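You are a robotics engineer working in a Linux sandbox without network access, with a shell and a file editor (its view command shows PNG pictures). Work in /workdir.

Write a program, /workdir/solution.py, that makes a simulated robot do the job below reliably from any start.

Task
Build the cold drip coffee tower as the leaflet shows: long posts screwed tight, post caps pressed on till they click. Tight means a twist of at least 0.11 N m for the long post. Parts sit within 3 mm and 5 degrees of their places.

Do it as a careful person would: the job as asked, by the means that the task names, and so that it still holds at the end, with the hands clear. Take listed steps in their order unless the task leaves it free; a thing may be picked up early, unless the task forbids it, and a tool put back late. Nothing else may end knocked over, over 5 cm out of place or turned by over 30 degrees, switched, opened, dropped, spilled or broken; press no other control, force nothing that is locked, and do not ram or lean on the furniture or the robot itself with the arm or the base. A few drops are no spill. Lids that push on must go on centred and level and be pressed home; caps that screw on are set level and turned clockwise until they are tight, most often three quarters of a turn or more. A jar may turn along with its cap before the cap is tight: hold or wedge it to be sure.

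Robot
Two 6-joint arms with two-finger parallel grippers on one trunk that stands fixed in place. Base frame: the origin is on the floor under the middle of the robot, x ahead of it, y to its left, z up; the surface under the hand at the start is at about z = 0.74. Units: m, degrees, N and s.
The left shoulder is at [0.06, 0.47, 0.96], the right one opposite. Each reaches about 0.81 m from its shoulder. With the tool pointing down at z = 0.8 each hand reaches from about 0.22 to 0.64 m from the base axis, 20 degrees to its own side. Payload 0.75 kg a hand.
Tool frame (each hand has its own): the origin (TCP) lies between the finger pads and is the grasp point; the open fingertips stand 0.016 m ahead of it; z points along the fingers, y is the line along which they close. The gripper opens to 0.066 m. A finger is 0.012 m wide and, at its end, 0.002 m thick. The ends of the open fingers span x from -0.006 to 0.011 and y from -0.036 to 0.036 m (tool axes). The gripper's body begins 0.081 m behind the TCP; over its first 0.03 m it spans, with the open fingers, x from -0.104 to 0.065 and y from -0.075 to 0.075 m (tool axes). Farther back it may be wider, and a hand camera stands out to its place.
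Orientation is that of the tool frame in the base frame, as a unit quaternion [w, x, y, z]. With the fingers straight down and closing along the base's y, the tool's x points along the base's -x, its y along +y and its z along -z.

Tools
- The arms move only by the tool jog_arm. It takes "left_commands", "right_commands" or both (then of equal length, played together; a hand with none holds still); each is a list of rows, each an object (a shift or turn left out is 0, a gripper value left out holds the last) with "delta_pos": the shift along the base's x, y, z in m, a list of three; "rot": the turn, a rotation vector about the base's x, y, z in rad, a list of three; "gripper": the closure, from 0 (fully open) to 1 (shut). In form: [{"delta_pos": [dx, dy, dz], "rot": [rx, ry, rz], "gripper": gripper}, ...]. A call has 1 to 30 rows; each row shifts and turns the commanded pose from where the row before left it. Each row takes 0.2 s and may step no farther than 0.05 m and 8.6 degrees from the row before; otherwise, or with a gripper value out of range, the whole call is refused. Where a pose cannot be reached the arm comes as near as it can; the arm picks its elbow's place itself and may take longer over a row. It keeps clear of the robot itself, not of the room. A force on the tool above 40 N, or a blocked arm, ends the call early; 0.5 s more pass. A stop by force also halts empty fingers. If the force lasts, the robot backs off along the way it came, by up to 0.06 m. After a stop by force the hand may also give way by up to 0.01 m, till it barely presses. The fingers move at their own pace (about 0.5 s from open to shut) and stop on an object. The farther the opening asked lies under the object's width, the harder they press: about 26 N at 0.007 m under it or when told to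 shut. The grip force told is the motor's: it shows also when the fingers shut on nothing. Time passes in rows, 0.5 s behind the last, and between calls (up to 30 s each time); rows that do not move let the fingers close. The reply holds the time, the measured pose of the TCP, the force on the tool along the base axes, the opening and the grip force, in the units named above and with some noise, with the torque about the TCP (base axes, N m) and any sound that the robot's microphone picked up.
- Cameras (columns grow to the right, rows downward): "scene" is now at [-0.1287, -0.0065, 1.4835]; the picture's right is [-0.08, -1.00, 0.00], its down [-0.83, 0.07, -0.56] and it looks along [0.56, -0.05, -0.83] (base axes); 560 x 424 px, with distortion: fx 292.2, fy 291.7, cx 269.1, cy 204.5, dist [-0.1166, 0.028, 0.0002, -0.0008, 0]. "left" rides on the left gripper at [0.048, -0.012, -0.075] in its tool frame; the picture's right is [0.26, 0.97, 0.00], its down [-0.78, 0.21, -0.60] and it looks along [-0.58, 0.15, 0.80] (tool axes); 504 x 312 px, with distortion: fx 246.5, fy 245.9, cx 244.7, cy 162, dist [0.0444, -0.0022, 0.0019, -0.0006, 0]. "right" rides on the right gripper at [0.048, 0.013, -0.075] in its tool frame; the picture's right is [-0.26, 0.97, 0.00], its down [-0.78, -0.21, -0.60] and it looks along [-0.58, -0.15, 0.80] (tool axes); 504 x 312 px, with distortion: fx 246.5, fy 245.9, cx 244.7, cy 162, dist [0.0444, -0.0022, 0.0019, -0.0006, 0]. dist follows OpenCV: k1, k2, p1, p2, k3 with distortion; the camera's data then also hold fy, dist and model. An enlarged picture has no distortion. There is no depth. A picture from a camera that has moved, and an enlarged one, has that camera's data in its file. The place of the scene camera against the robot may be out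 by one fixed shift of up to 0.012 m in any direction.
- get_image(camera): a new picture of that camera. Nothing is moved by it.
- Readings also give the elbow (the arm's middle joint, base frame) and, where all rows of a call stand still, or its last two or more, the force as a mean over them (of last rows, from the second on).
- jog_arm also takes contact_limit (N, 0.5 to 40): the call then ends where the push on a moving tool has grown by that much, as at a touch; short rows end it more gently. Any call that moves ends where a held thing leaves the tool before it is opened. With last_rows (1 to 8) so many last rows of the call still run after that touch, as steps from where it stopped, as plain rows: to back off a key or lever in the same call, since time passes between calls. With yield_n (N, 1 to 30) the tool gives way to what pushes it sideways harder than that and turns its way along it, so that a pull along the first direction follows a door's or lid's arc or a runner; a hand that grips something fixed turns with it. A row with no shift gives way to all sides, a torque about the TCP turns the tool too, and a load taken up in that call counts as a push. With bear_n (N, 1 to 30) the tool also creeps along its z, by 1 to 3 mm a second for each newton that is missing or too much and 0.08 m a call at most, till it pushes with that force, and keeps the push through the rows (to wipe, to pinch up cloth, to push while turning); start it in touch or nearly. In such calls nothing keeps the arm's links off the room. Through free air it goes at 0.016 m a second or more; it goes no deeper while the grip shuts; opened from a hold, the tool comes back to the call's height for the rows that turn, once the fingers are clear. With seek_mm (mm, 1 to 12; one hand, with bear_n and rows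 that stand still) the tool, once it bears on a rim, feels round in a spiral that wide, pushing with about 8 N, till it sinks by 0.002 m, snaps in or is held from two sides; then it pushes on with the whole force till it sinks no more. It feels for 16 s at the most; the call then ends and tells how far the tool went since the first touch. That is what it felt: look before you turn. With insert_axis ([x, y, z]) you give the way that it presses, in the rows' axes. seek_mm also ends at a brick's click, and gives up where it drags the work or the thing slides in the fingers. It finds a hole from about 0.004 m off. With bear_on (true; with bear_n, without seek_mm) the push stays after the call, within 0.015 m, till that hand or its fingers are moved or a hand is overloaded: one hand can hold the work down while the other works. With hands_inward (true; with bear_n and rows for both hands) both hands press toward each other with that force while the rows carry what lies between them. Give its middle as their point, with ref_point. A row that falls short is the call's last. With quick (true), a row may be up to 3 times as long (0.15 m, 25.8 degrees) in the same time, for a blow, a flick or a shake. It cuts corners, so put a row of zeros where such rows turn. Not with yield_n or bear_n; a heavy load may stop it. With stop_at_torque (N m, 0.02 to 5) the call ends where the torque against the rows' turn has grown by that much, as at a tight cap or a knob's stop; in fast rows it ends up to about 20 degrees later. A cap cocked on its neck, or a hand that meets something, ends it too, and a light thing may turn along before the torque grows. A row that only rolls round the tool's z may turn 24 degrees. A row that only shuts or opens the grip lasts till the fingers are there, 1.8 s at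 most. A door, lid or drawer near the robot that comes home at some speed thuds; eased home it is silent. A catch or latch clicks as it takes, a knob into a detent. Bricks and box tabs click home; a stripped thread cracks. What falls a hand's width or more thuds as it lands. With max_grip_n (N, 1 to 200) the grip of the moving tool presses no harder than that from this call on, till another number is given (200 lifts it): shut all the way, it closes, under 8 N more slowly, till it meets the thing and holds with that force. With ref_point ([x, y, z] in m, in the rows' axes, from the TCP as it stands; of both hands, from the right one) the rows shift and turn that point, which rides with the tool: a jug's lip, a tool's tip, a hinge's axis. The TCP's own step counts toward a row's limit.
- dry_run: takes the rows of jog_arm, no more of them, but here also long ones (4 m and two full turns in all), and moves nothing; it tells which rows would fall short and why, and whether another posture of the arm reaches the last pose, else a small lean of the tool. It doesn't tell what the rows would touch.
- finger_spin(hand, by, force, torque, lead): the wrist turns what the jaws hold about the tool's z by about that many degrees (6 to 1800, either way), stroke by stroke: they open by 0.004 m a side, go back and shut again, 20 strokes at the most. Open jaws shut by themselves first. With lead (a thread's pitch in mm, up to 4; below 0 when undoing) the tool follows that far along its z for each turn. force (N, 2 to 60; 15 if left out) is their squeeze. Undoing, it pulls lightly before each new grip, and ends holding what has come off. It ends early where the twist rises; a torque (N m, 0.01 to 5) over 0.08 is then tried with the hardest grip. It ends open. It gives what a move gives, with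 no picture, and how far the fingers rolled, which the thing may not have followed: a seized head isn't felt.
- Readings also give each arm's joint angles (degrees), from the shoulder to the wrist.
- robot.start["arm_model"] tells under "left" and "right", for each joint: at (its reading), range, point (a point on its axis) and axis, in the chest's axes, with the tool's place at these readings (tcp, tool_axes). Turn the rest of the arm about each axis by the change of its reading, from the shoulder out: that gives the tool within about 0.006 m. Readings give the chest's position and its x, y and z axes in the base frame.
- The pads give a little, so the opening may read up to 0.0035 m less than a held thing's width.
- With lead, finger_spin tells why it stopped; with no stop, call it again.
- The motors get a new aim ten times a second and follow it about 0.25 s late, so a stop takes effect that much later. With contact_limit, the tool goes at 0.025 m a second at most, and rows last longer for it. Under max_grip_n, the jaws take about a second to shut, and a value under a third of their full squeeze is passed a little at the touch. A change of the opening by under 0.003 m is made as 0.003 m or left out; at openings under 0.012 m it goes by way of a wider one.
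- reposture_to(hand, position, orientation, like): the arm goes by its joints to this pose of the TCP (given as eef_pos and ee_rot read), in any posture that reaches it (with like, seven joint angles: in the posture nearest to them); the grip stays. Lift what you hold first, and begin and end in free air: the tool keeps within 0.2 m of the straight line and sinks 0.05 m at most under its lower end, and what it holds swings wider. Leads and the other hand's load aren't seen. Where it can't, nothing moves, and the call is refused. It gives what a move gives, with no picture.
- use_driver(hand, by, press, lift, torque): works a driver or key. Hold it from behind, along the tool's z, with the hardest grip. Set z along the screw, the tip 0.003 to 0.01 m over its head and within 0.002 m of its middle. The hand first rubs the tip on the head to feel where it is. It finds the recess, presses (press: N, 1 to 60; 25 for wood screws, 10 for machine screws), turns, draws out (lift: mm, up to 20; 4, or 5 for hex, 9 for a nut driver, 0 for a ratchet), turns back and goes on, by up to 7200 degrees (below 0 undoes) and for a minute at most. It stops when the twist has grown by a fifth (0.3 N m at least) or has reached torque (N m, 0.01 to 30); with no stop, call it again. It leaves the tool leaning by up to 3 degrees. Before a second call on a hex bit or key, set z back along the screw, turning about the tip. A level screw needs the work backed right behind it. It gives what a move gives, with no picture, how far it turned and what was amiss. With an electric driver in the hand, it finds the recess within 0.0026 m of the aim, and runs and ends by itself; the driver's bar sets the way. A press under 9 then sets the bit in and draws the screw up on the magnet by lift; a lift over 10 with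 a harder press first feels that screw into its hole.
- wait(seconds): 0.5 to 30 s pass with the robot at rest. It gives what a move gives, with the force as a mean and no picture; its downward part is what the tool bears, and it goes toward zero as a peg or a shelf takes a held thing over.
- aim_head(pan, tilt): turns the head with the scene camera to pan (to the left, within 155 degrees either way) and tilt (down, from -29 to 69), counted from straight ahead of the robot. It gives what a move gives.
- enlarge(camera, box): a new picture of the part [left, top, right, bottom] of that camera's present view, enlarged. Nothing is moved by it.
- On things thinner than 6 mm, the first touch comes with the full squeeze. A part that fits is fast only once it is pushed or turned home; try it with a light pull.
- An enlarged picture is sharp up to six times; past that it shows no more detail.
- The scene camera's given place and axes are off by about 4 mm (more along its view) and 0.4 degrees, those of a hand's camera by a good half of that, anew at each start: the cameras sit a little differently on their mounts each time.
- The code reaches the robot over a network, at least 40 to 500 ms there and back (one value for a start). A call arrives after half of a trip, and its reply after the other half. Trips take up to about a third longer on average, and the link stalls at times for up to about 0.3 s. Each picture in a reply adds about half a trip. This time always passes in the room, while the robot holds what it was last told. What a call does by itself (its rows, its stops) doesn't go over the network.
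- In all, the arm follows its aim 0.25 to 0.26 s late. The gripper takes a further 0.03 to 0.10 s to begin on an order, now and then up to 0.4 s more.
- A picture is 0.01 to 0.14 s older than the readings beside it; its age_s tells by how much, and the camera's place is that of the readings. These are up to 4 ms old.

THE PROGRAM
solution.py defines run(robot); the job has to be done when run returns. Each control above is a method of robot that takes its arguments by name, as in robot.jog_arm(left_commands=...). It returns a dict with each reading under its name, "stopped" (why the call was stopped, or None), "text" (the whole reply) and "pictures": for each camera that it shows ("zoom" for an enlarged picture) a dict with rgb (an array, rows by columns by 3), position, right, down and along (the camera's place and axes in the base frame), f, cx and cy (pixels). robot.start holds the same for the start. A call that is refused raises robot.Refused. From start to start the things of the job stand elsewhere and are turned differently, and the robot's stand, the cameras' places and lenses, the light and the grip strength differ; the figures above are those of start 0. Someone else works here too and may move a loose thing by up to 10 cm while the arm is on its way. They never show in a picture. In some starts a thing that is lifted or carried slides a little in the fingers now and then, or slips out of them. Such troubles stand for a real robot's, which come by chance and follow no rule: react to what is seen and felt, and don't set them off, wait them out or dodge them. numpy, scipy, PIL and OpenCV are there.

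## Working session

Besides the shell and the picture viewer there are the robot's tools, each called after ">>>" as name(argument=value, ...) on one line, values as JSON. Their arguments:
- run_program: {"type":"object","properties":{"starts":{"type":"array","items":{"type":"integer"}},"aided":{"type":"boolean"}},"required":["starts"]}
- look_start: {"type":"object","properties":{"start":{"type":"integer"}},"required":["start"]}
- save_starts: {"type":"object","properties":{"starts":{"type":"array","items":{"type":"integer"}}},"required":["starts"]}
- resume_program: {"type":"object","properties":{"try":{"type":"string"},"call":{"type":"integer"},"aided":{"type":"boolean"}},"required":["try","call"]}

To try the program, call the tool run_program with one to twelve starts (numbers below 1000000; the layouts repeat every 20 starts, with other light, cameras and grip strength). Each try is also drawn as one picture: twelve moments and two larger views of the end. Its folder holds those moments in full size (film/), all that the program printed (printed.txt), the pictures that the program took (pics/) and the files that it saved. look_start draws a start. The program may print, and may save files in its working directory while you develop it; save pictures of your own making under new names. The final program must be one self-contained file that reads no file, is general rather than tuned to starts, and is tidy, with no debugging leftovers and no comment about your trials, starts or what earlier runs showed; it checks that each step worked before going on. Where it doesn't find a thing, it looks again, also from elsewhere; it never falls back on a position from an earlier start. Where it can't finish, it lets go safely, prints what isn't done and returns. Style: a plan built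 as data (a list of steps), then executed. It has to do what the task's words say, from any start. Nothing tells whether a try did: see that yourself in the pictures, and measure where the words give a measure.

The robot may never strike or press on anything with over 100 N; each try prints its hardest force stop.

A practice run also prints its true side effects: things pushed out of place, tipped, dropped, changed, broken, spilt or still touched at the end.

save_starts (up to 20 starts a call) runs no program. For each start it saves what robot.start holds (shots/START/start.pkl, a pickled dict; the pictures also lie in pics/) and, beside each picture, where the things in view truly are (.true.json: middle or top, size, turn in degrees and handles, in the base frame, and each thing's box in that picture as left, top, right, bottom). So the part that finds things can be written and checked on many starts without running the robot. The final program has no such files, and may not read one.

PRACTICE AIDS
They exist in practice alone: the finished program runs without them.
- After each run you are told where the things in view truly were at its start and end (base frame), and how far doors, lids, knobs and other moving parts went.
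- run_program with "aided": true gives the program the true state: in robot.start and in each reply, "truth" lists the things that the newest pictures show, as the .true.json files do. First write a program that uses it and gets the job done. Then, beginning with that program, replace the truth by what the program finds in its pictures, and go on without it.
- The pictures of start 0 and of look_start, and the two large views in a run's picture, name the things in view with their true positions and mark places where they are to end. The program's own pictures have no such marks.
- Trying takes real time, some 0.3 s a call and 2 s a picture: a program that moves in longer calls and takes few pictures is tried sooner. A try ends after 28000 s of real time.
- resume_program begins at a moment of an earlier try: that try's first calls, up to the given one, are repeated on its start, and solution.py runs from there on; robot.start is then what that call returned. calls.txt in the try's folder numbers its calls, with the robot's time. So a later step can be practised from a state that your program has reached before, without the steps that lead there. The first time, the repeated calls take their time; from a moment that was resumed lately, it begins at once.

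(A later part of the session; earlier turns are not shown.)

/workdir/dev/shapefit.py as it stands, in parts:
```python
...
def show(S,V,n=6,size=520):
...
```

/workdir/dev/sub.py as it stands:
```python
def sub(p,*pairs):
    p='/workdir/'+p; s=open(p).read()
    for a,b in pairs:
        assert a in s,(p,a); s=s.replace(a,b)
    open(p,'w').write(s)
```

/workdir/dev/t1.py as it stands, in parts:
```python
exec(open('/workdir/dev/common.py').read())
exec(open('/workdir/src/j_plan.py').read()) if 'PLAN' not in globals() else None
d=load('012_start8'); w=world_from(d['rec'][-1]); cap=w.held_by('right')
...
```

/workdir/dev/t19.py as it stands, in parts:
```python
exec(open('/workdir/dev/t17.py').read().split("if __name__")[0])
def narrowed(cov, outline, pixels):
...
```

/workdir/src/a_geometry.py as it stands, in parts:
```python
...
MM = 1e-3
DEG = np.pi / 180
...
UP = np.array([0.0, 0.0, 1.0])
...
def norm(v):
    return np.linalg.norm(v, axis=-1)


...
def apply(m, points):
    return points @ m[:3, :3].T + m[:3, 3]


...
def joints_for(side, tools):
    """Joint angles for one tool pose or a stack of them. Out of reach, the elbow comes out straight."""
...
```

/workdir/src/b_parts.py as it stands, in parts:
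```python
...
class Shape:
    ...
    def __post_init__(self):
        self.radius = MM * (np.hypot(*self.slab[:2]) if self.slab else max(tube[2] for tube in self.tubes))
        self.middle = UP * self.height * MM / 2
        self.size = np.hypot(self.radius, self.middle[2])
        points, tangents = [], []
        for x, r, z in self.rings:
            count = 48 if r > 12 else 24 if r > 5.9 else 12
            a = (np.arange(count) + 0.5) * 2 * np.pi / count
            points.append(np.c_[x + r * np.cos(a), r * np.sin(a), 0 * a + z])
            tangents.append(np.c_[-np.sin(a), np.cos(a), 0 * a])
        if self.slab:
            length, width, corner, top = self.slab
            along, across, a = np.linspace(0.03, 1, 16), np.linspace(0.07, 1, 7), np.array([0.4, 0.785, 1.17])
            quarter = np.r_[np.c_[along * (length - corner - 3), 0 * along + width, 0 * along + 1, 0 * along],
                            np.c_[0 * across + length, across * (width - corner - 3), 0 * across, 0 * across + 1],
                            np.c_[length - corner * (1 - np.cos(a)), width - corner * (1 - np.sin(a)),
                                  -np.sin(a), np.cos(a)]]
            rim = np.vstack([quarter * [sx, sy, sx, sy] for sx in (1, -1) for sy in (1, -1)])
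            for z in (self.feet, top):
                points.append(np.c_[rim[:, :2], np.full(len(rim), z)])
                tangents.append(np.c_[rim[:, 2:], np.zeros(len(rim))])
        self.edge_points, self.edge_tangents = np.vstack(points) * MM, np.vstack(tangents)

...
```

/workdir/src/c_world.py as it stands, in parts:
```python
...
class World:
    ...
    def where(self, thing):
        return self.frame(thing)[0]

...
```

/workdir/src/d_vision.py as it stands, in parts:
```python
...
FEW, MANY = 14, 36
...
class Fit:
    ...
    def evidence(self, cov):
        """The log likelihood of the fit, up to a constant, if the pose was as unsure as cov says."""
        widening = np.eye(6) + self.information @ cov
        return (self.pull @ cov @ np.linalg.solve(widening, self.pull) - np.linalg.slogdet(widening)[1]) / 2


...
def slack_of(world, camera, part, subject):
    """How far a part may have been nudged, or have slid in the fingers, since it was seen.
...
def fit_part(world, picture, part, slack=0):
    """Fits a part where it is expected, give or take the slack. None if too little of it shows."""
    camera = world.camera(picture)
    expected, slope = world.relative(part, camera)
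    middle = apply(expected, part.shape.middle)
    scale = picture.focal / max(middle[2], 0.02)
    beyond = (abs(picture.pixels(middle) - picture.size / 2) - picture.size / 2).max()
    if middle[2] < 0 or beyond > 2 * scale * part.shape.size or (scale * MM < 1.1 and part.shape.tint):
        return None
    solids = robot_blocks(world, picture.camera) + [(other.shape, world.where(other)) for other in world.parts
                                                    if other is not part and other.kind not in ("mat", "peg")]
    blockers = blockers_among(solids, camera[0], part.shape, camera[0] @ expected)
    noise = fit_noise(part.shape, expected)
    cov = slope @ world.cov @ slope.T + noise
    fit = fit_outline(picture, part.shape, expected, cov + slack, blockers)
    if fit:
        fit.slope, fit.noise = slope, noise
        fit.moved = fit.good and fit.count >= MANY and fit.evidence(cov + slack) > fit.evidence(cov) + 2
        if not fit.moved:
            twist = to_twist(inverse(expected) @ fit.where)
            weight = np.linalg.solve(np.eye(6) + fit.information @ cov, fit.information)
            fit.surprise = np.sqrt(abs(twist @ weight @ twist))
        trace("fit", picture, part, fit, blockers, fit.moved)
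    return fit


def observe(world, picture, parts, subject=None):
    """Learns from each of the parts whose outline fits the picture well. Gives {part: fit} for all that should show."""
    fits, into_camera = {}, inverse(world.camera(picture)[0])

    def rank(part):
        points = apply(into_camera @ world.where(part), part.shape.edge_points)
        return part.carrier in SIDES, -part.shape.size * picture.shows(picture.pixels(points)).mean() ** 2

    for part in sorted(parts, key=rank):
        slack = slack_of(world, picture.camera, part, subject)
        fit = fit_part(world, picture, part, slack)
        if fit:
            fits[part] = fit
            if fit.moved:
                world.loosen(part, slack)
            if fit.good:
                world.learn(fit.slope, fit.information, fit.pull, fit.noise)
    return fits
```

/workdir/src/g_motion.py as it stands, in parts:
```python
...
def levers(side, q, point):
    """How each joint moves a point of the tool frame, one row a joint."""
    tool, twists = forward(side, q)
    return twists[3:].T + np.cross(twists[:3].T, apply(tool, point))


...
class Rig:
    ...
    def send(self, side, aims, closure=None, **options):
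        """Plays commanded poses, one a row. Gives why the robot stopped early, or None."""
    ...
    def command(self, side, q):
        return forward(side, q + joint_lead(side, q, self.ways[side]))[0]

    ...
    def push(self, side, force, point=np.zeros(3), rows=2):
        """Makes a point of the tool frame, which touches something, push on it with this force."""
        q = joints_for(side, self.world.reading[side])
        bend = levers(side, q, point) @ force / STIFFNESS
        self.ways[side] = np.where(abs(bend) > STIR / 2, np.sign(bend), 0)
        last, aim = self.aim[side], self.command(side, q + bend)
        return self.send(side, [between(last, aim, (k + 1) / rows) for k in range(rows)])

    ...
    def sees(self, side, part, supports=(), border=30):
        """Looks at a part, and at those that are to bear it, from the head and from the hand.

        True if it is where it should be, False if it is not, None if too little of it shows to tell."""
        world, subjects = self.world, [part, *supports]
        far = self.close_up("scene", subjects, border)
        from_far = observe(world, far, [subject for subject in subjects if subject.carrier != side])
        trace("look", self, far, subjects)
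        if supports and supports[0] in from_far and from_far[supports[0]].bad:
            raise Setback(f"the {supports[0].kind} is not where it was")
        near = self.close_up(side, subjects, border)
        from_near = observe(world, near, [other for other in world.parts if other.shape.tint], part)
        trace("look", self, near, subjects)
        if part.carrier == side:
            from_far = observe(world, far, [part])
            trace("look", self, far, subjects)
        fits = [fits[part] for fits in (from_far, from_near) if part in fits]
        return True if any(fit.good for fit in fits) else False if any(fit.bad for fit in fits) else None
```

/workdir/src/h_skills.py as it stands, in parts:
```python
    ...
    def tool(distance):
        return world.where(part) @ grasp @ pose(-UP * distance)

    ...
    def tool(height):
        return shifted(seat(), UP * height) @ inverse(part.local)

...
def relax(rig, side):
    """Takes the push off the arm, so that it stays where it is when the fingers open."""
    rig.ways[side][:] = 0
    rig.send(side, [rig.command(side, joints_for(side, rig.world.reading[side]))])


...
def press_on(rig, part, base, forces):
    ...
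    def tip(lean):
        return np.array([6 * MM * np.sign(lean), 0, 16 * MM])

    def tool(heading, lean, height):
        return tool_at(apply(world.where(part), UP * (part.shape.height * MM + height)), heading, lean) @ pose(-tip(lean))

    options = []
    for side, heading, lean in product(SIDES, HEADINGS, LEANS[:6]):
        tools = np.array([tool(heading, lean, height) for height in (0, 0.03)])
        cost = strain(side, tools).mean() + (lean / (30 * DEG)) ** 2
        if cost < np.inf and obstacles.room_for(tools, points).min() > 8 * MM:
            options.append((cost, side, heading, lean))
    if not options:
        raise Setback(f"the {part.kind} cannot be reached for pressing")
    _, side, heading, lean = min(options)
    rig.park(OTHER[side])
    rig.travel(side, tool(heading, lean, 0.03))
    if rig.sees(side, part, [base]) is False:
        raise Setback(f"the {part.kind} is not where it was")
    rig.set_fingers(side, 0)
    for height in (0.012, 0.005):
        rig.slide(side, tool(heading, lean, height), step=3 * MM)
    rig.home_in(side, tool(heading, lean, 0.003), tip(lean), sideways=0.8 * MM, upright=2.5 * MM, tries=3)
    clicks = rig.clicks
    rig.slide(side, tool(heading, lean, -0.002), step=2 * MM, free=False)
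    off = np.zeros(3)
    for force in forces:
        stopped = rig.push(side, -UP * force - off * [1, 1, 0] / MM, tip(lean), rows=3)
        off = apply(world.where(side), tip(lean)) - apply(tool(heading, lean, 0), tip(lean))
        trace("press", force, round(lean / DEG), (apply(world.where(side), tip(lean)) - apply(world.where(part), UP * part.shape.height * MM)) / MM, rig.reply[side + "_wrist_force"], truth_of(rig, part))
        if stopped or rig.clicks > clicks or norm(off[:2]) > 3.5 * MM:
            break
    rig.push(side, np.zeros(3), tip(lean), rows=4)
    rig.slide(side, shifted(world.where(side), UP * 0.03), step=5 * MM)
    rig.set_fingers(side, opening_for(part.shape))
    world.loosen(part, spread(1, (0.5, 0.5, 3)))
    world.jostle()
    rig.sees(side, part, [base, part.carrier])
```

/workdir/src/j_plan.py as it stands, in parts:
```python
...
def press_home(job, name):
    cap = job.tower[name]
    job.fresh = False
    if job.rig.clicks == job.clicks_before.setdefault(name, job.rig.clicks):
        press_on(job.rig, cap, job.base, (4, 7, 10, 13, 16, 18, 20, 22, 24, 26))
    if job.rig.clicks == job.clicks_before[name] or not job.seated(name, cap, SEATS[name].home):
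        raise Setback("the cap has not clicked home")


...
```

```bash
cd /workdir && cat > /tmp/e.py <<'EOF'
import sys; sys.path.insert(0,'/workdir/dev')
from sub import sub
sub('src/b_parts.py',
('''        if self.slab:
            return self.edge_points[::2]
        a = np.arange(12) * np.pi / 6
        return MM * np.vstack([np.c_[x + r * np.cos(a), r * np.sin(a), 0 * a + z] for x, _, r, z0, z1 in self.tubes
                               for z in np.linspace(z0, z1, 2 + int((z1 - z0) / 15))])
''','''        if self.slab:
            return np.vstack([self.edge_points[::2], np.outer(np.linspace(-0.8, 0.8, 13), [self.slab[0] * MM, 0, 0])])
        a = np.arange(12) * np.pi / 6
        rings = [np.c_[x + r * np.cos(a), r * np.sin(a), 0 * a + z] for x, _, r, z0, z1 in self.tubes
                 for z in np.linspace(z0, z1, 2 + int((z1 - z0) / 15))]
        return MM * np.vstack([*rings, np.zeros(3)])
'''))
sub('src/d_vision.py',
('''        fit.moved = fit.good and fit.count >= MANY and fit.evidence(cov + slack) > fit.evidence(cov) + 2
''','''        fit.moved = (fit.good and fit.count >= MANY and fit.support > 0.75
                     and fit.evidence(cov + slack) > fit.evidence(cov) + 2)
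'''),
('''def observe(world, picture, parts, subject=None):
    """Learns from each of the parts whose outline fits the picture well. Gives {part: fit} for all that should show."""
''','''def observe(world, picture, parts, subject=None, fresh=False):
    """Learns from each of the parts whose outline fits the picture well. Gives {part: fit} for all that should show.

    With fresh, the parts have only just been seen and get no slack."""
'''),
('''        slack = slack_of(world, picture.camera, part, subject)
''','''        slack = 0 if fresh else slack_of(world, picture.camera, part, subject)
'''))
sub('src/g_motion.py',
('''            from_far = observe(world, far, [part])
''','''            clearly = part in from_near and from_near[part].good and from_near[part].support > 0.83
            from_far = observe(world, far, [part], fresh=clearly)
'''))
sub('src/h_skills.py',
('''    """Takes the push off the arm, so that it stays where it is when the fingers open."""
    rig.ways[side][:] = 0
    rig.send(side, [rig.command(side, joints_for(side, rig.world.reading[side]))])
''','''    """Takes the push off the arm, all but a trace, so that it stays where it is when the fingers open."""
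    q = joints_for(side, rig.world.reading[side])
    rig.ways[side] = np.clip(-3 * levers(side, q, np.zeros(3))[:, 2], -0.3, 0.3)
    rig.send(side, [rig.command(side, q)])
'''),
('(lean / (30 * DEG)) ** 2\n        if cost','(lean / (20 * DEG)) ** 2\n        if cost'),
('''    off = np.zeros(3)
    for force in forces:
        stopped = rig.push(side, -UP * force - off * [1, 1, 0] / MM, tip(lean), rows=3)
        off = apply(world.where(side), tip(lean)) - apply(tool(heading, lean, 0), tip(lean))
''','''    way, steering = tool(heading, lean / 2, 0)[:3, 2], np.zeros(3)
    for force in forces:
        stopped = rig.push(side, way * force + steering, tip(lean), rows=3)
        off = apply(world.where(side), tip(lean)) - apply(tool(heading, lean, 0), tip(lean))
        steering = np.clip(steering - 0.8 * off * [1, 1, 0] / MM, -5, 5)
'''),
('norm(off[:2]) > 3.5 * MM:','norm(off[:2]) > 4 * MM:'))
sub('src/j_plan.py',('(4, 7, 10, 13, 16, 18, 20, 22, 24, 26)','range(4, 28, 2)'))
EOF
python3 /tmp/e.py; grep -h "!\*" runs/017_*/log.txt | grep -o "\(look [a-z]*\)\|!\*[a-z]*:[0-9./]*" | paste -sd' ' | sed 's/ look/\nlook/g' | sort | awk '{k=$2" "$3; print k}' | awk -F'[:/]' '$3>=36' | paste -sd';' | cut -c1-2500
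```

```text
left !*carafe:0.07/96/12.3;left !*longpo:0.49/92/10.6;left !*longpo:0.50/91/5.1;left !*longpo:0.57/84/18.8;left !*longpo:0.60/90/26.8;left !*longpo:0.62/57/4.0;left !*shelf:0.52/61/2.4;right !*base:0.45/137/2.1;right !*shelf:0.95/159/6.1;scene !*carafe:0.21/119/21.3;scene !*shelf:1.00/126/6.5
```

```bash
cd /workdir; ls; wc -l src/*.py; cat dev/mk.sh; cat dev/x0.py; ls runs | tail -20
```

```text
__pycache__
dev
pics
runs
shots
solution.py
src
src_bak_012
src_bak_015
src_bak_017
start0
   218 src/a_geometry.py
   191 src/b_parts.py
   144 src/c_world.py
   291 src/d_vision.py
   211 src/e_search.py
   270 src/f_planning.py
   229 src/g_motion.py
   335 src/h_skills.py
   381 src/j_plan.py
  2270 total
#!/bin/sh
# usage: mk.sh experiment.py
cd /workdir; cat src/[a-y]_*.py "$@" dev/devtools.py > solution.py; python3 -m py_compile solution.py
014_start2
014_start3
014_start5
014_start7
014_start8
015_start0
015_start1
015_start2
015_start4
015_start6
015_start9
016_start0
016_start1
016_start6
017_start22
017_start23
017_start25
017_start26
017_start27
017_start28
```

```bash
cd /workdir; cat src/a_geometry.py src/b_parts.py src/c_world.py
```

```text
"""Builds the cold drip coffee tower.

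The job is the list PLAN near the end of this file. Parts are found by fitting their outlines to camera
pictures. Every fit goes into one Kalman filter, which learns the errors of the arms and cameras along with
the places of the parts. Lengths are in metres and angles in radians; twists are (turn, shift).
"""
from collections import Counter
from contextlib import suppress
from dataclasses import dataclass, field
from functools import partial
from itertools import product
from typing import Callable, NamedTuple

import cv2
import numpy as np
from scipy.optimize import linprog
from scipy.spatial import ConvexHull
from scipy.spatial.transform import Rotation

MM = 1e-3
DEG = np.pi / 180
SIDES = ("left", "right")
OTHER = {"left": "right", "right": "left"}
UP = np.array([0.0, 0.0, 1.0])
TABLE_TOP = 0.740


class Setback(Exception):
    """Something did not go as intended; the step may be tried again."""


# ---------------------------------------------------------------- rigid geometry

def norm(v):
    return np.linalg.norm(v, axis=-1)


def pose(place=(0, 0, 0), turn=(0, 0, 0)):
    """The 4 x 4 pose with this position and rotation vector."""
    m = np.eye(4)
    m[:3, :3] = cv2.Rodrigues(np.array(turn, float))[0]
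    m[:3, 3] = place
    return m


def about(axis, angle):
    """A turn about the x (0), y (1) or z (2) axis."""
    m = np.eye(4)
    i, j = (axis + 1) % 3, (axis + 2) % 3
    m[i, i] = m[j, j] = np.cos(angle)
    m[j, i] = np.sin(angle)
    m[i, j] = -m[j, i]
    return m


def inverse(m):
    out = np.eye(4)
    out[:3, :3] = m[:3, :3].T
    out[:3, 3] = -m[:3, :3].T @ m[:3, 3]
    return out


def apply(m, points):
    return points @ m[:3, :3].T + m[:3, 3]


def shifted(m, shift):
    out = m.copy()
    out[..., :3, 3] += shift
    return out


def rotation_vector(r):
    axis = np.array([r[2, 1] - r[1, 2], r[0, 2] - r[2, 0], r[1, 0] - r[0, 1]]) / 2
    sine, cosine = norm(axis), (np.trace(r[:3, :3]) - 1) / 2
    if sine < 1e-6:
        return axis if cosine > 0 else cv2.Rodrigues(r[:3, :3].copy())[0].ravel()
    return axis / sine * np.arctan2(sine, cosine)


def from_twist(twist):
    return pose(twist[3:], twist[:3])


def to_twist(m):
    return np.r_[rotation_vector(m), m[:3, 3]]


def adjoint(m):
    """Carries twists from the frame m into the frame in which m is given."""
    r, (x, y, z) = m[:3, :3], m[:3, 3]
    out = np.zeros((6, 6))
    out[:3, :3] = out[3:, 3:] = r
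    out[3:, :3] = np.array([[0, -z, y], [z, 0, -x], [-y, x, 0]]) @ r
    return out


def between(a, b, share):
    turn = rotation_vector(b[:3, :3] @ a[:3, :3].T)
    out = pose(turn=turn * share) @ a
    out[:3, 3] = a[:3, 3] + share * (b[:3, 3] - a[:3, 3])
    return out


def tilt(m):
    return np.arccos(np.clip(m[2, 2], -1, 1))


def spread(turn, shift):
    """The covariance of a twist from its deviations in degrees and millimetres."""
    return np.diag(np.r_[np.broadcast_to(turn, 3) * DEG, np.broadcast_to(shift, 3) * MM] ** 2)


# ---------------------------------------------------------------- the arms

SHOULDER = {"left": np.array([0.06, 0.47, 0.96]), "right": np.array([0.06, -0.47, 0.96])}
UPPER_ARM, FOREARM, HAND = np.hypot(0.3, 0.05955), 0.3, 0.1997
ELBOW_OFFSET = np.arctan2(0.05955, 0.3)
JOINT_LOW = np.array([-120, -80, 25, -120, 12, -170]) * DEG
JOINT_HIGH = np.array([120, 66, 160, 120, 122, 170]) * DEG
FULL_OPENING = 0.066
PAD_AHEAD = 4 * MM


def forward(side, q):
    """The tool's pose, and the twist that each joint gives it (base frame, one column a joint)."""
    waist = about(2, q[0])
    elbow = SHOULDER[side] + (waist @ about(1, q[1] + ELBOW_OFFSET))[:3, 2] * UPPER_ARM
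    forearm = waist @ about(1, q[1] + q[2])
    wrist = elbow + forearm[:3, 2] * FOREARM
    rolled = forearm @ about(2, q[3])
    tool = rolled @ about(1, q[4]) @ about(2, q[5])
    tool[:3, 3] = wrist + tool[:3, 2] * HAND
    axes = np.array([UP, waist[:3, 1], waist[:3, 1], forearm[:3, 2], rolled[:3, 1], tool[:3, 2]])
    pivots = np.array([SHOULDER[side], SHOULDER[side], elbow, wrist, wrist, wrist])
    return tool, np.vstack([axes.T, np.cross(pivots, axes).T])


def joints_for(side, tools):
    """Joint angles for one tool pose or a stack of them. Out of reach, the elbow comes out straight."""
    r = tools[..., :3, :3]
    d = tools[..., :3, 3] - r[..., 2] * HAND - SHOULDER[side]
    bend = np.arccos(np.clip((norm(d) ** 2 - UPPER_ARM ** 2 - FOREARM ** 2) / (2 * UPPER_ARM * FOREARM), -1, 1))
    waist = np.arctan2(d[..., 1], d[..., 0])
    lift = (np.arctan2(norm(d[..., :2]), d[..., 2])
            - np.arctan2(FOREARM * np.sin(bend), UPPER_ARM + FOREARM * np.cos(bend)))
    cw, sw, cf, sf = np.cos(waist), np.sin(waist), np.cos(lift + bend), np.sin(lift + bend)
    forearm = np.stack([np.stack([cw * cf, sw * cf, -sf], -1), np.stack([-sw, cw, 0 * cw], -1),
                        np.stack([cw * sf, sw * sf, cf], -1)], -2)
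    w = forearm @ r
    return np.stack([waist, lift - ELBOW_OFFSET, bend + ELBOW_OFFSET, np.arctan2(w[..., 1, 2], w[..., 0, 2]),
                     np.arccos(np.clip(w[..., 2, 2], -1, 1)), np.arctan2(w[..., 2, 1], -w[..., 2, 0])], -1)


def within_limits(q):
    return np.all((q >= JOINT_LOW) & (q <= JOINT_HIGH), axis=-1)


def tool_at(place, heading=0.0, lean=0.0):
    """The tool pointing down and leaned so that its fingers point along the heading."""
    return pose(place) @ about(2, heading) @ about(1, np.pi - lean)


def links(side, q):
    """Shoulder, elbow and wrist."""
    tool = forward(side, q)[0]
    elbow = SHOULDER[side] + (about(2, q[0]) @ about(1, q[1] + ELBOW_OFFSET))[:3, 2] * UPPER_ARM
    return np.array([SHOULDER[side], elbow, tool[:3, 3] - tool[:3, 2] * HAND])


class Block:
    """A convex piece of the robot between two sections (z, x from, x to, y from, y to), in millimetres."""

    def __init__(self, *sections, spacing=21):
        ends = MM * np.array([[[x0, y0, z], [x1, y0, z], [x1, y1, z], [x0, y1, z]] for z, x0, x1, y0, y1 in sections])
        corners = ends.reshape(-1, 3)
        self.faces = ConvexHull(corners).equations
        self.middle = corners.mean(axis=0)
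        self.size = norm(corners - self.middle).max()
        counts = [int(np.ceil(norm(edge).max() / MM / spacing)) + 1
                  for edge in (ends[:, 1] - ends[:, 0], ends[:, 3] - ends[:, 0], ends[1] - ends[0])]
        u, v, w = [grid.reshape(-1, 1) for grid in np.meshgrid(*[np.linspace(0, 1, n) for n in counts])]
        first, last = [(1 - v) * ((1 - u) * e[0] + u * e[1]) + v * ((1 - u) * e[3] + u * e[2]) for e in ends]
        self.skin = ((1 - w) * first + w * last)[(u * (1 - u) * v * (1 - v) * w * (1 - w) == 0).ravel()]

    def hides(self, points, eye, grown):
        """Which points this block, grown by so many millimetres, hides from the eye."""
        beyond = points @ self.faces[:, :3].T + self.faces[:, 3] - grown * MM
        rate = (eye - points) @ self.faces[:, :3].T + 1e-12
        enters = np.where(rate < 0, -beyond / rate, 0).max(axis=1)
        leaves = np.where(rate > 0, -beyond / rate, 1).min(axis=1)
        return np.maximum(enters, 0) < np.minimum(leaves, 1)


FINGER_BLOCKS = [Block((16, -6, 6, 0, 3), (-42, -18, 19, 1, 23), spacing=11),
                 Block((-42, -22, 22, 1, 26), (-81, -22, 22, 0, 28), spacing=15)]
BODY_BLOCKS = [Block((-78, -24, 24, -75, 75), (-120, -24, 24, -75, 75)),
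               Block((-72, 38, 66, -26, 26), (-100, 38, 66, -26, 26)),
               Block((-88, -106, -50, -26, 26), (-150, -106, -25, -26, 26)),
               Block((-120, -30, 30, -32, 32), (-225, -30, 30, -32, 32))]
LINK_BLOCK = Block((-40, -45, 45, -45, 45), (340, -45, 45, -45, 45))


def finger_blocks(gap):
    """The blocks of both fingers, each with its pose in the tool frame."""
    return [(block, about(2, angle) @ pose([0, gap / 2, 0])) for block in FINGER_BLOCKS for angle in (0, np.pi)]


def hand_points(gap):
    return np.vstack([apply(where, block.skin) for block, where in finger_blocks(gap)]
                     + [block.skin for block in BODY_BLOCKS])


def frame_along(start, end):
    """A pose at start whose z points to end."""
    z = (end - start) / norm(end - start)
    return pose(start) @ about(2, np.arctan2(z[1], z[0])) @ about(1, np.arccos(np.clip(z[2], -1, 1)))


# ---------------------------------------------------------------- the parts

def outside(a, b):
    """The distance to a corner region from the signed distances to its two sides."""
    return np.where((a > 0) & (b > 0), np.hypot(a, b), np.maximum(a, b))


@dataclass
class Shape:
    """A kind of part, in millimetres, with its origin in the middle of its foot and z up.

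    rings are circular edges (x, radius, z), walls are cylinders that show a silhouette (x, radius, z from,
    z to), tubes are the solid matter (x, inner radius, outer radius, z from, z to), a slab is a board (half
    length, half width, corner radius, top) that may stand on feet, and holes are cut into it (x, radius, z from).
    grip is (height, width) of where the fingers take it from above, waist the height at which they take it
    from the side. tint is its colour against the mat's, as logarithms: brightness, red to green, blue to green.
    """
    height: float
    rings: list = field(default_factory=list)
    walls: list = field(default_factory=list)
    tubes: list = field(default_factory=list)
    slab: tuple = None
    feet: float = 0
    holes: list = field(default_factory=list)
    grip: tuple = None
    waist: float = None
    tint: tuple = None

    def __post_init__(self):
        self.radius = MM * (np.hypot(*self.slab[:2]) if self.slab else max(tube[2] for tube in self.tubes))
        self.middle = UP * self.height * MM / 2
        self.size = np.hypot(self.radius, self.middle[2])
        points, tangents = [], []
        for x, r, z in self.rings:
            count = 48 if r > 12 else 24 if r > 5.9 else 12
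            a = (np.arange(count) + 0.5) * 2 * np.pi / count
            points.append(np.c_[x + r * np.cos(a), r * np.sin(a), 0 * a + z])
            tangents.append(np.c_[-np.sin(a), np.cos(a), 0 * a])
        if self.slab:
            length, width, corner, top = self.slab
            along, across, a = np.linspace(0.03, 1, 16), np.linspace(0.07, 1, 7), np.array([0.4, 0.785, 1.17])
            quarter = np.r_[np.c_[along * (length - corner - 3), 0 * along + width, 0 * along + 1, 0 * along],
                            np.c_[0 * across + length, across * (width - corner - 3), 0 * across, 0 * across + 1],
                            np.c_[length - corner * (1 - np.cos(a)), width - corner * (1 - np.sin(a)),
                                  -np.sin(a), np.cos(a)]]
            rim = np.vstack([quarter * [sx, sy, sx, sy] for sx in (1, -1) for sy in (1, -1)])
            for z in (self.feet, top):
                points.append(np.c_[rim[:, :2], np.full(len(rim), z)])
                tangents.append(np.c_[rim[:, 2:], np.zeros(len(rim))])
        self.edge_points, self.edge_tangents = np.vstack(points) * MM, np.vstack(tangents)

    def outline(self, eye):
        """Points on the edges and on the silhouettes seen from the eye, with their tangents."""
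        points, tangents = [self.edge_points], [self.edge_tangents]
        for x, r, z0, z1 in self.walls:
            towards = eye[:2] / MM - [x, 0]
            heights = z0 + (z1 - z0) * (np.arange(10) + 0.5) / 10
            for sign in (1, -1):
                a = np.arctan2(towards[1], towards[0]) + sign * np.arccos(min(r / (norm(towards) + 1e-9), 1))
                points.append(np.c_[np.full(10, x + r * np.cos(a)), np.full(10, r * np.sin(a)), heights] * MM)
                tangents.append(np.tile(UP, (10, 1)))
        return np.vstack(points), np.vstack(tangents)

    def hides(self, points, eye, grown=-0.25):
        """Which points this shape, grown by so many millimetres, hides from the eye."""
        p = points / MM
        d = eye / MM - p
        rise = np.where(abs(d[:, 2]) < 1e-6, 1e-6, d[:, 2])

        def stretch(z0, z1):
            a, b = (z0 - grown - p[:, 2]) / rise, (z1 + grown - p[:, 2]) / rise
            return np.maximum(np.minimum(a, b), 0), np.minimum(np.maximum(a, b), 1)

        def off_axis(x, t):
            return np.hypot(p[:, 0] + t * d[:, 0] - x, p[:, 1] + t * d[:, 1])

        hidden = np.zeros(len(p), bool)
        for x, inner, outer, z0, z1 in self.tubes:
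            t0, t1 = stretch(z0, z1)
            nearest = -((p[:, 0] - x) * d[:, 0] + p[:, 1] * d[:, 1]) / (d[:, 0] ** 2 + d[:, 1] ** 2 + 1e-9)
            hidden |= ((t1 > t0) & (off_axis(x, np.minimum(np.maximum(nearest, t0), t1)) < outer + grown)
                       & (np.maximum(off_axis(x, t0), off_axis(x, t1)) > inner - grown))
        if self.slab:
            length, width, corner, top = self.slab
            t0, t1 = stretch(self.feet, top)
            s = p + (t0 + (t1 - t0) * np.linspace(0, 1, 7)[:, None])[..., None] * d
            inside = norm(np.maximum(abs(s[..., :2]) - [length - corner, width - corner], 0)) < corner + grown
            for x, r, z in self.holes:
                inside &= (np.hypot(s[..., 0] - x, s[..., 1]) > r - grown) | (s[..., 2] < z)
            hidden |= inside.any(axis=0) & (t1 > t0)
        return hidden

    def distance(self, points):
        """How far the points lie outside the shape."""
        x, y, z = np.moveaxis(points / MM, -1, 0)
        gaps = []
        for x0, inner, outer, z0, z1 in self.tubes:
            r = np.hypot(x - x0, y)
            gaps.append((np.maximum(r - outer, inner - r) if inner else r - outer, np.maximum(z - z1, z0 - z)))
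        if self.slab:
            length, width, _, top = self.slab
            gaps.append((outside(abs(x) - length, abs(y) - width), np.maximum(z - top, -z)))
        return MM * np.min([outside(*gap) for gap in gaps], axis=0)

    def skin(self):
        """Points spread over the outside."""
        if self.slab:
            return np.vstack([self.edge_points[::2], np.outer(np.linspace(-0.8, 0.8, 13), [self.slab[0] * MM, 0, 0])])
        a = np.arange(12) * np.pi / 6
        rings = [np.c_[x + r * np.cos(a), r * np.sin(a), 0 * a + z] for x, _, r, z0, z1 in self.tubes
                 for z in np.linspace(z0, z1, 2 + int((z1 - z0) / 15))]
        return MM * np.vstack([*rings, np.zeros(3)])


def post(shoulder, height, grip, tint):
    return Shape(height, rings=[(0, 9.9, 0), (0, 9.9, shoulder), (0, 4.95, height - 1.5), (0, 3.5, height)],
                 walls=[(0, 9.9, 0, shoulder), (0, 4.95, shoulder, height - 1.5)],
                 tubes=[(0, 0, 9.9, 0, shoulder), (0, 0, 4.95, shoulder, height - 1.5)],
                 grip=(grip, 20), waist=grip - 10, tint=tint)


def cup(height, inner_rings, tint):
    return Shape(height, rings=[(0, 19.75, 0), (0, 26, 20), (0, 26, height), (0, 23, height)] + inner_rings,
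                 walls=[(0, 19.75, 0, 20), (0, 26, 20, height)],
                 tubes=[(0, 23, 26, 20, height), (0, 16.75, 26, 20, 21), (0, 16.75, 19.75, 0, 20), (0, 0, 19.75, 0, 4)],
                 grip=(height - 14, 52), waist=height - 18, tint=tint)


POST_X = 70
SHAPES = {
    "mat": Shape(8, slab=(370, 138, 15, 8)),
    "leaflet": Shape(3, slab=(210, 148.5, 1, 3)),
    "peg": Shape(11, rings=[(0, 4, 11)], tubes=[(0, 0, 4, 0, 11)], grip=(15, 8)),
    "base": Shape(34, rings=[(0, 29, 22)] + [(x, 4, z) for x in (POST_X, -POST_X) for z in (22, 33)],
                  walls=[(x, 4, 22, 33) for x in (POST_X, -POST_X)],
                  tubes=[(x, 0, 4, 22, 34) for x in (POST_X, -POST_X)], slab=(105, 58, 6, 22), feet=3,
                  holes=[(0, 29, 17)], grip=(38, 8), tint=(0.14, 0.27, -0.41)),
    "long post": post(90, 117, 66, (-0.3, 0.35, -0.22)),
    "short post": post(70, 92, 52, (-0.62, 0.3, -1.0)),
    "carafe": Shape(66, rings=[(0, 28, 0), (0, 28, 66), (0, 25, 66)], walls=[(0, 28, 0, 66)],
                    tubes=[(0, 25, 28, 0, 66), (0, 0, 28, 0, 4)], grip=(52, 56), waist=44, tint=(0.25, 0.03, 0.02)),
    "shelf": Shape(12, rings=[(x, r, z) for x, r in ((0, 20.75), (POST_X, 5.5), (-POST_X, 5.5)) for z in (0, 12)],
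                   slab=(88, 28, 6, 12), holes=[(0, 20.75, -9), (POST_X, 5.5, -9), (-POST_X, 5.5, -9)],
                   grip=(14, 56), tint=(0.06, 0.27, -0.41)),
    "filter cup": cup(56, [(0, 16.75, 20.3)], (0.5, 0.07, -0.16)),
    "water cup": cup(72, [], (-0.15, -0.4, 0.46)),
    "stem filter": Shape(62, rings=[(0, 14.5, 0), (0, 16, 1.5), (0, 16, 6), (0, 7, 46), (0, 7, 61), (0, 6, 62)],
                         walls=[(0, 2.5, 8, 46), (0, 7, 46, 61)],
                         tubes=[(0, 0, 14.5, 0, 6), (0, 0, 16, 1.5, 6), (0, 0, 2.5, 0, 46), (0, 0, 7, 46, 61)],
                         grip=(61, 14), waist=54, tint=(-0.1, 0.04, 0.03)),
    "cap": Shape(19, rings=[(0, 10, 0), (0, 10, 15), (0, 6, 19)], walls=[(0, 10, 0, 15)],
                 tubes=[(0, 0, 10, 0, 15), (0, 0, 6, 0, 19)], grip=(15, 20), waist=9, tint=(-0.85, 0.02, 0.06)),
    "lid": Shape(28, rings=[(0, 27, 7), (0, 27, 11), (0, 26, 12), (0, 8, 12), (0, 9, 26), (0, 7, 28)],
                 walls=[(0, 8.6, 18, 23)],
                 tubes=[(0, 0, 27, 7, 11), (0, 0, 22, 0, 12), (0, 0, 8, 0, 27), (0, 0, 9, 23, 26)],
                 grip=(29, 18), waist=22, tint=(-0.55, 0.3, -0.16)),
}
TRUNK = [(Shape(135, slab=(600, 100, 1, 135)), pose([0.078, 0, TABLE_TOP], UP * 90 * DEG))] + [
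    (Shape(260, rings=[(0, 110, 260)], tubes=[(0, 0, 110, 0, 260)]), pose([*SHOULDER[side][:2], TABLE_TOP]))
    for side in SIDES]


@dataclass(eq=False)
class Part:
    """A thing in the room. Its pose is kept relative to what carries it: a part, a hand or (None) the room."""
    kind: str
    local: np.ndarray
    carrier: object
    slot: slice
    found: bool = False

    @property
    def shape(self):
        return SHAPES[self.kind]

    @property
    def known(self):
        return self.found and (not isinstance(self.carrier, Part) or self.carrier.known)


def level_spread(shape, where, turn, shift):
    """A covariance in the room's axes about a part's middle, as one of the part's own twist."""
    carry = adjoint(inverse(where) @ pose(apply(where, shape.middle)))
    return carry @ spread(turn, shift) @ carry.T


def grip_spread(part, turn, shift):
    """A covariance in the tool's axes about the middle of the pads, as one of the held part's own twist."""
    carry = adjoint(inverse(part.local) @ pose(UP * PAD_AHEAD))
    return carry @ spread(turn, shift) @ carry.T

# ---------------------------------------------------------------- what is known of the robot and the parts

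JOINT_ERROR = np.r_[1.0, 1.0, 1.0, 2.5, 2.5, 2.5, 1.5, 1.5, 3.0, 3.0] * DEG
JOINT_DRIFT = np.r_[0.03, 0.03, 0.04, 0.08, 0.08, 0.08, 0, 0, 0, 0] * DEG


class World:
    """A Kalman filter over the errors of the arms and cameras and the poses of all parts.

    Each arm has an offset for every joint and a sag under gravity for four of them. Poses come with their
    slope: the twist, in the base frame, that each entry of the state gives them.
    """

    def __init__(self):
        self.state, self.cov = np.zeros(0), np.zeros((0, 0))
        self.stock = []
        self.arm_error = {side: self.extend(np.diag(JOINT_ERROR ** 2)) for side in SIDES}
        self.camera_error = {side: self.extend(spread(0.3, 2)) for side in SIDES}
        self.camera_error["scene"] = self.extend(spread(0.5, 9))
        self.shake = {camera: self.extend(spread(0, 0)) for camera in self.camera_error}
        self.table = Part("table", np.eye(4), None, self.extend(spread((0.1, 0.1, 0), (0, 0, 1.5))), found=True)
        self.reading, self.joints, self.gap = {}, {}, {}

    @property
    def parts(self):
        return [part for part in self.stock if part.known]

    def extend(self, cov):
        slot = slice(len(self.state), len(self.state) + len(cov))
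        self.state = np.pad(self.state, (0, len(cov)))
        self.cov = np.pad(self.cov, (0, len(cov)))
        self.cov[slot, slot] = cov
        return slot

    def renew(self, slot, cov):
        self.state[slot] = self.cov[slot] = self.cov[:, slot] = 0
        self.cov[slot, slot] = cov

    def add(self, kind):
        self.stock.append(Part(kind, np.eye(4), self.table, self.extend(spread(0, 0))))
        return self.stock[-1]

    def restart(self, part, where, cov):
        """Forgets what was known of the part and puts it on the table anew."""
        part.local, part.carrier, part.found = inverse(self.table.local) @ where, self.table, True
        self.renew(part.slot, cov)

    def loosen(self, part, cov):
        self.cov[part.slot, part.slot] += cov

    def jostle(self):
        """Allows for the play in the tower, whose parts may shift a little whenever it is touched."""
        for part in self.parts:
            if part.carrier not in (*SIDES, self.table) and part.kind != "long post":
                self.loosen(part, spread(0.3, (0.6, 0.6, 0.1)))

    def note_arm(self, side, reading, joints, gap):
        if side in self.joints:
            slot = self.arm_error[side]
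            self.cov[slot, slot] += np.diag(JOINT_DRIFT ** 2) * min(norm(joints - self.joints[side]) / (30 * DEG), 2)
        self.reading[side], self.joints[side], self.gap[side] = reading, joints, gap

    def correction(self, side, q):
        """What turns the read pose of a hand into its true pose at these joint angles, and its slope."""
        tool, twists = forward(side, q)
        weight_at = tool[:3, 3] - 0.11 * tool[:3, 2]
        levers = twists[5] + twists[0] * weight_at[1] - twists[1] * weight_at[0]
        terms = np.c_[np.eye(6), np.diag(levers)[:, 1:5]]
        slot = self.arm_error[side]
        true_tool, twists = forward(side, q + terms @ self.state[slot])
        slope = np.zeros((6, len(self.state)))
        slope[:, slot] = twists @ terms
        return true_tool @ inverse(tool), slope

    def reading_for(self, side, tool):
        """What the arm reads when its tool truly has this pose."""
        reading = tool
        for _ in range(4):
            reading = inverse(self.correction(side, joints_for(side, reading))[0]) @ tool
        return reading

    def frame(self, thing):
        """The pose and slope of a part, a hand or (None) the room."""
        if thing is None:
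            return np.eye(4), np.zeros((6, len(self.state)))
        if thing in SIDES:
            fix, slope = self.correction(thing, self.joints[thing])
            return fix @ self.reading[thing], slope
        outer, slope = self.frame(thing.carrier)
        where = outer @ thing.local
        slope[:, thing.slot] += adjoint(where)
        return where, slope

    def where(self, thing):
        return self.frame(thing)[0]

    def camera(self, picture):
        """The pose and slope of the camera that took the picture."""
        fix, slope = self.frame(None)
        if picture.camera in SIDES:
            fix, slope = self.correction(picture.camera, self.joints[picture.camera])
        where = fix @ picture.given
        for slot in (self.camera_error[picture.camera], self.shake[picture.camera]):
            where = where @ from_twist(self.state[slot])
            slope[:, slot] += adjoint(where)
        return where, slope

    def relative(self, part, frame):
        """The part's pose in another frame, and its slope as a twist in the part's own frame."""
        where, slope = self.frame(part)
        return inverse(frame[0]) @ where, adjoint(inverse(where)) @ (slope - frame[1])

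    def learn(self, slope, information, pull, noise=0):
        """Takes in a measurement of slope @ state, given by its information matrix and vector."""
        cross = self.cov @ slope.T
        gain = cross @ np.linalg.inv(np.eye(len(slope)) + information @ (slope @ cross + noise))
        self.state += gain @ pull
        self.cov -= gain @ information @ cross.T
        self.cov = (self.cov + self.cov.T) / 2
        for part in self.stock + [self.table]:
            part.local = part.local @ from_twist(self.state[part.slot])
            self.state[part.slot] = 0

    def tie(self, part, thing, wanted, cov):
        """Takes in that the part lies at the wanted pose in the thing's frame."""
        now, slope = self.relative(part, self.frame(thing))
        information = np.linalg.inv(cov)
        self.learn(slope, information, information @ to_twist(inverse(now) @ wanted))

    def hand_over(self, part, carrier):
        """From now on the part moves with this carrier."""
        local, slope = self.relative(part, self.frame(carrier))
        change = np.eye(len(self.state))
        change[part.slot] = slope
        self.cov = change @ self.cov @ change.T
        part.local, part.carrier = local, carrier

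    def held_by(self, side):
        return next((part for part in self.parts if part.carrier == side), None)

    def of_kind(self, kind):
        return [part for part in self.parts if part.kind == kind]
```

```bash
cd /workdir; (for k in 0 1 2 3 4 5 6 7 8 9; do OMP_NUM_THREADS=1 timeout 100 python3 dev/t6.py $k 2>&1 | tail -2 | cut -c1-200; done) > /tmp/t6.out 2>&1 &
(for k in 0 3 5 7 9; do OMP_NUM_THREADS=1 timeout 100 python3 dev/t4.py $k 2>&1 | tail -3 | cut -c1-200; done) > /tmp/t4.out 2>&1; wait; cat /tmp/t6.out /tmp/t4.out
```

```text
0 18s RELAY cap r c10.9 l30 [ 0.52 -0.02]>[ 0.29 -0.07]t0t5+1|longpo l c0.0 l0 |longpo l c1.9 l20 |carafe l c1.1 l10 |shelf r c1.1 l10 |filter l c1.6 l20 |stemfi l c4.8 l20 |shortp r c1.3 l30 |shortp 
1 14s longpo l c0.1 l10 |longpo l c3.0 l40 |carafe l c2.9 l40 |shelf r c1.1 l10 |filter l c2.2 l20 |stemfi r c4.0 l20 |shortp r c1.2 l30 |shortp r c0.0 l0 |shelf l c3.1 l40 |cap l c4.1 l20 |cap r c3.7
2 17s longpo l c0.0 l0 |DRAG 12 lean 20|longpo l c1.9 l20 |carafe l c1.1 l10 |shelf l c1.9 l20 |filter l c1.4 l20 |RELAY stemfi l c27.1 l110 [0.58 0.36]>[0.46 0.36]t99|RELAY stemfi l c17.4 l75 [0.46 0
3 13s longpo r c3.0 l40 |longpo r c7.2 l50 |carafe r c0.0 l0 |shelf r c0.1 l0 |filter r c2.1 l30 |stemfi r c3.3 l0 |shortp r c0.3 l10 |shortp r c0.0 l0 |RELAY shelf l c8.6 l0 [0.44 0.23]>[0.45 0.08]t0
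4 15s longpo l c3.9 l40 |RELAY aside filter cup|DRAG 19 lean 20|longpo l c0.1 l10 |carafe r c1.3 l10 |shelf r c1.5 l20 |filter r c1.3 l20 |stemfi r c4.2 l20 |shortp r c0.1 l10 |shortp r c1.2 l30 |shel
5 13s longpo l c4.7 l40 |longpo l c0.1 l10 |carafe r c3.6 l30 |shelf r c1.5 l20 |filter l c2.7 l30 |stemfi r c4.0 l20 |shortp r c0.1 l10 |shortp r c0.7 l20 |shelf l c3.6 l40 |cap r c3.7 l10 |cap l c4.
6 14s longpo r c0.3 l20 |longpo r c1.7 l20 |carafe r c0.0 l0 |shelf r c0.0 l0 |filter r c1.0 l10 |stemfi r c2.8 l0 |shortp r c0.0 l0 |shortp r c0.0 l0 |RELAY shelf l c5.0 l0 [0.41 0.18]>[0.3 0. ]t0|sh
7 25s RELAY aside carafe|DRAG 44 lean 20|longpo l c3.0 l40 |RELAY longpo l c6.0 l20 [0.58 0.08]>[0.38 0.02]t0|longpo r c0.1 l10 |carafe r c0.0 l0 |shelf r c0.1 l0 |RELAY filter l c7.6 l0 [0.52 0.16]>[
8 16s longpo l c0.1 l10 |longpo l c3.0 l40 |carafe l c2.8 l40 |shelf r c1.9 l20 |filter l c2.0 l20 |stemfi r c4.7 l20 |shortp r c2.2 l30 |shortp r c0.1 l10 |shelf l c3.0 l40 |cap l c4.7 l30 |cap r c4.
9 12s longpo l c0.1 l10 |longpo l c3.3 l40 |carafe r c1.0 l10 |shelf r c1.3 l10 |filter r c2.0 l30 |stemfi l c5.9 l40 |shortp r c1.5 l30 |shortp r c0.1 l10 |shelf l c3.1 l40 |cap l c4.5 l20 |cap l c8.
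mat 0.26 leaflet 0.64 0 20s [ 8. -1. -0.] mat 0,0,-5 t0/0 s0.93/127 | leafle -22,-1,-0 t60/0 s1.00/48
mat 0.3 leaflet 0.27 3 19s [12. -2. -0.] mat 0,0,-4 t0/0 s0.91/121 | leafle -22,1,-0 t61/0 s1.00/52
mat 0.59 leaflet 0.67 5 19s [-7.  2. -0.] mat 0,0,-5 t0/0 s0.95/116 | leafle -5,-2,-1 t61/0 s1.00/45
mat 0.43 leaflet 0.63 7 20s [ 3. 10. -0.] mat 0,0,-5 t0/0 s0.92/110
mat 0.41 leaflet 0.58 9 18s [16.  5. -0.] mat 0,0,-5 t0/0 s0.93/122 | leafle -18,2,-0 t61/0 s0.95/54
```

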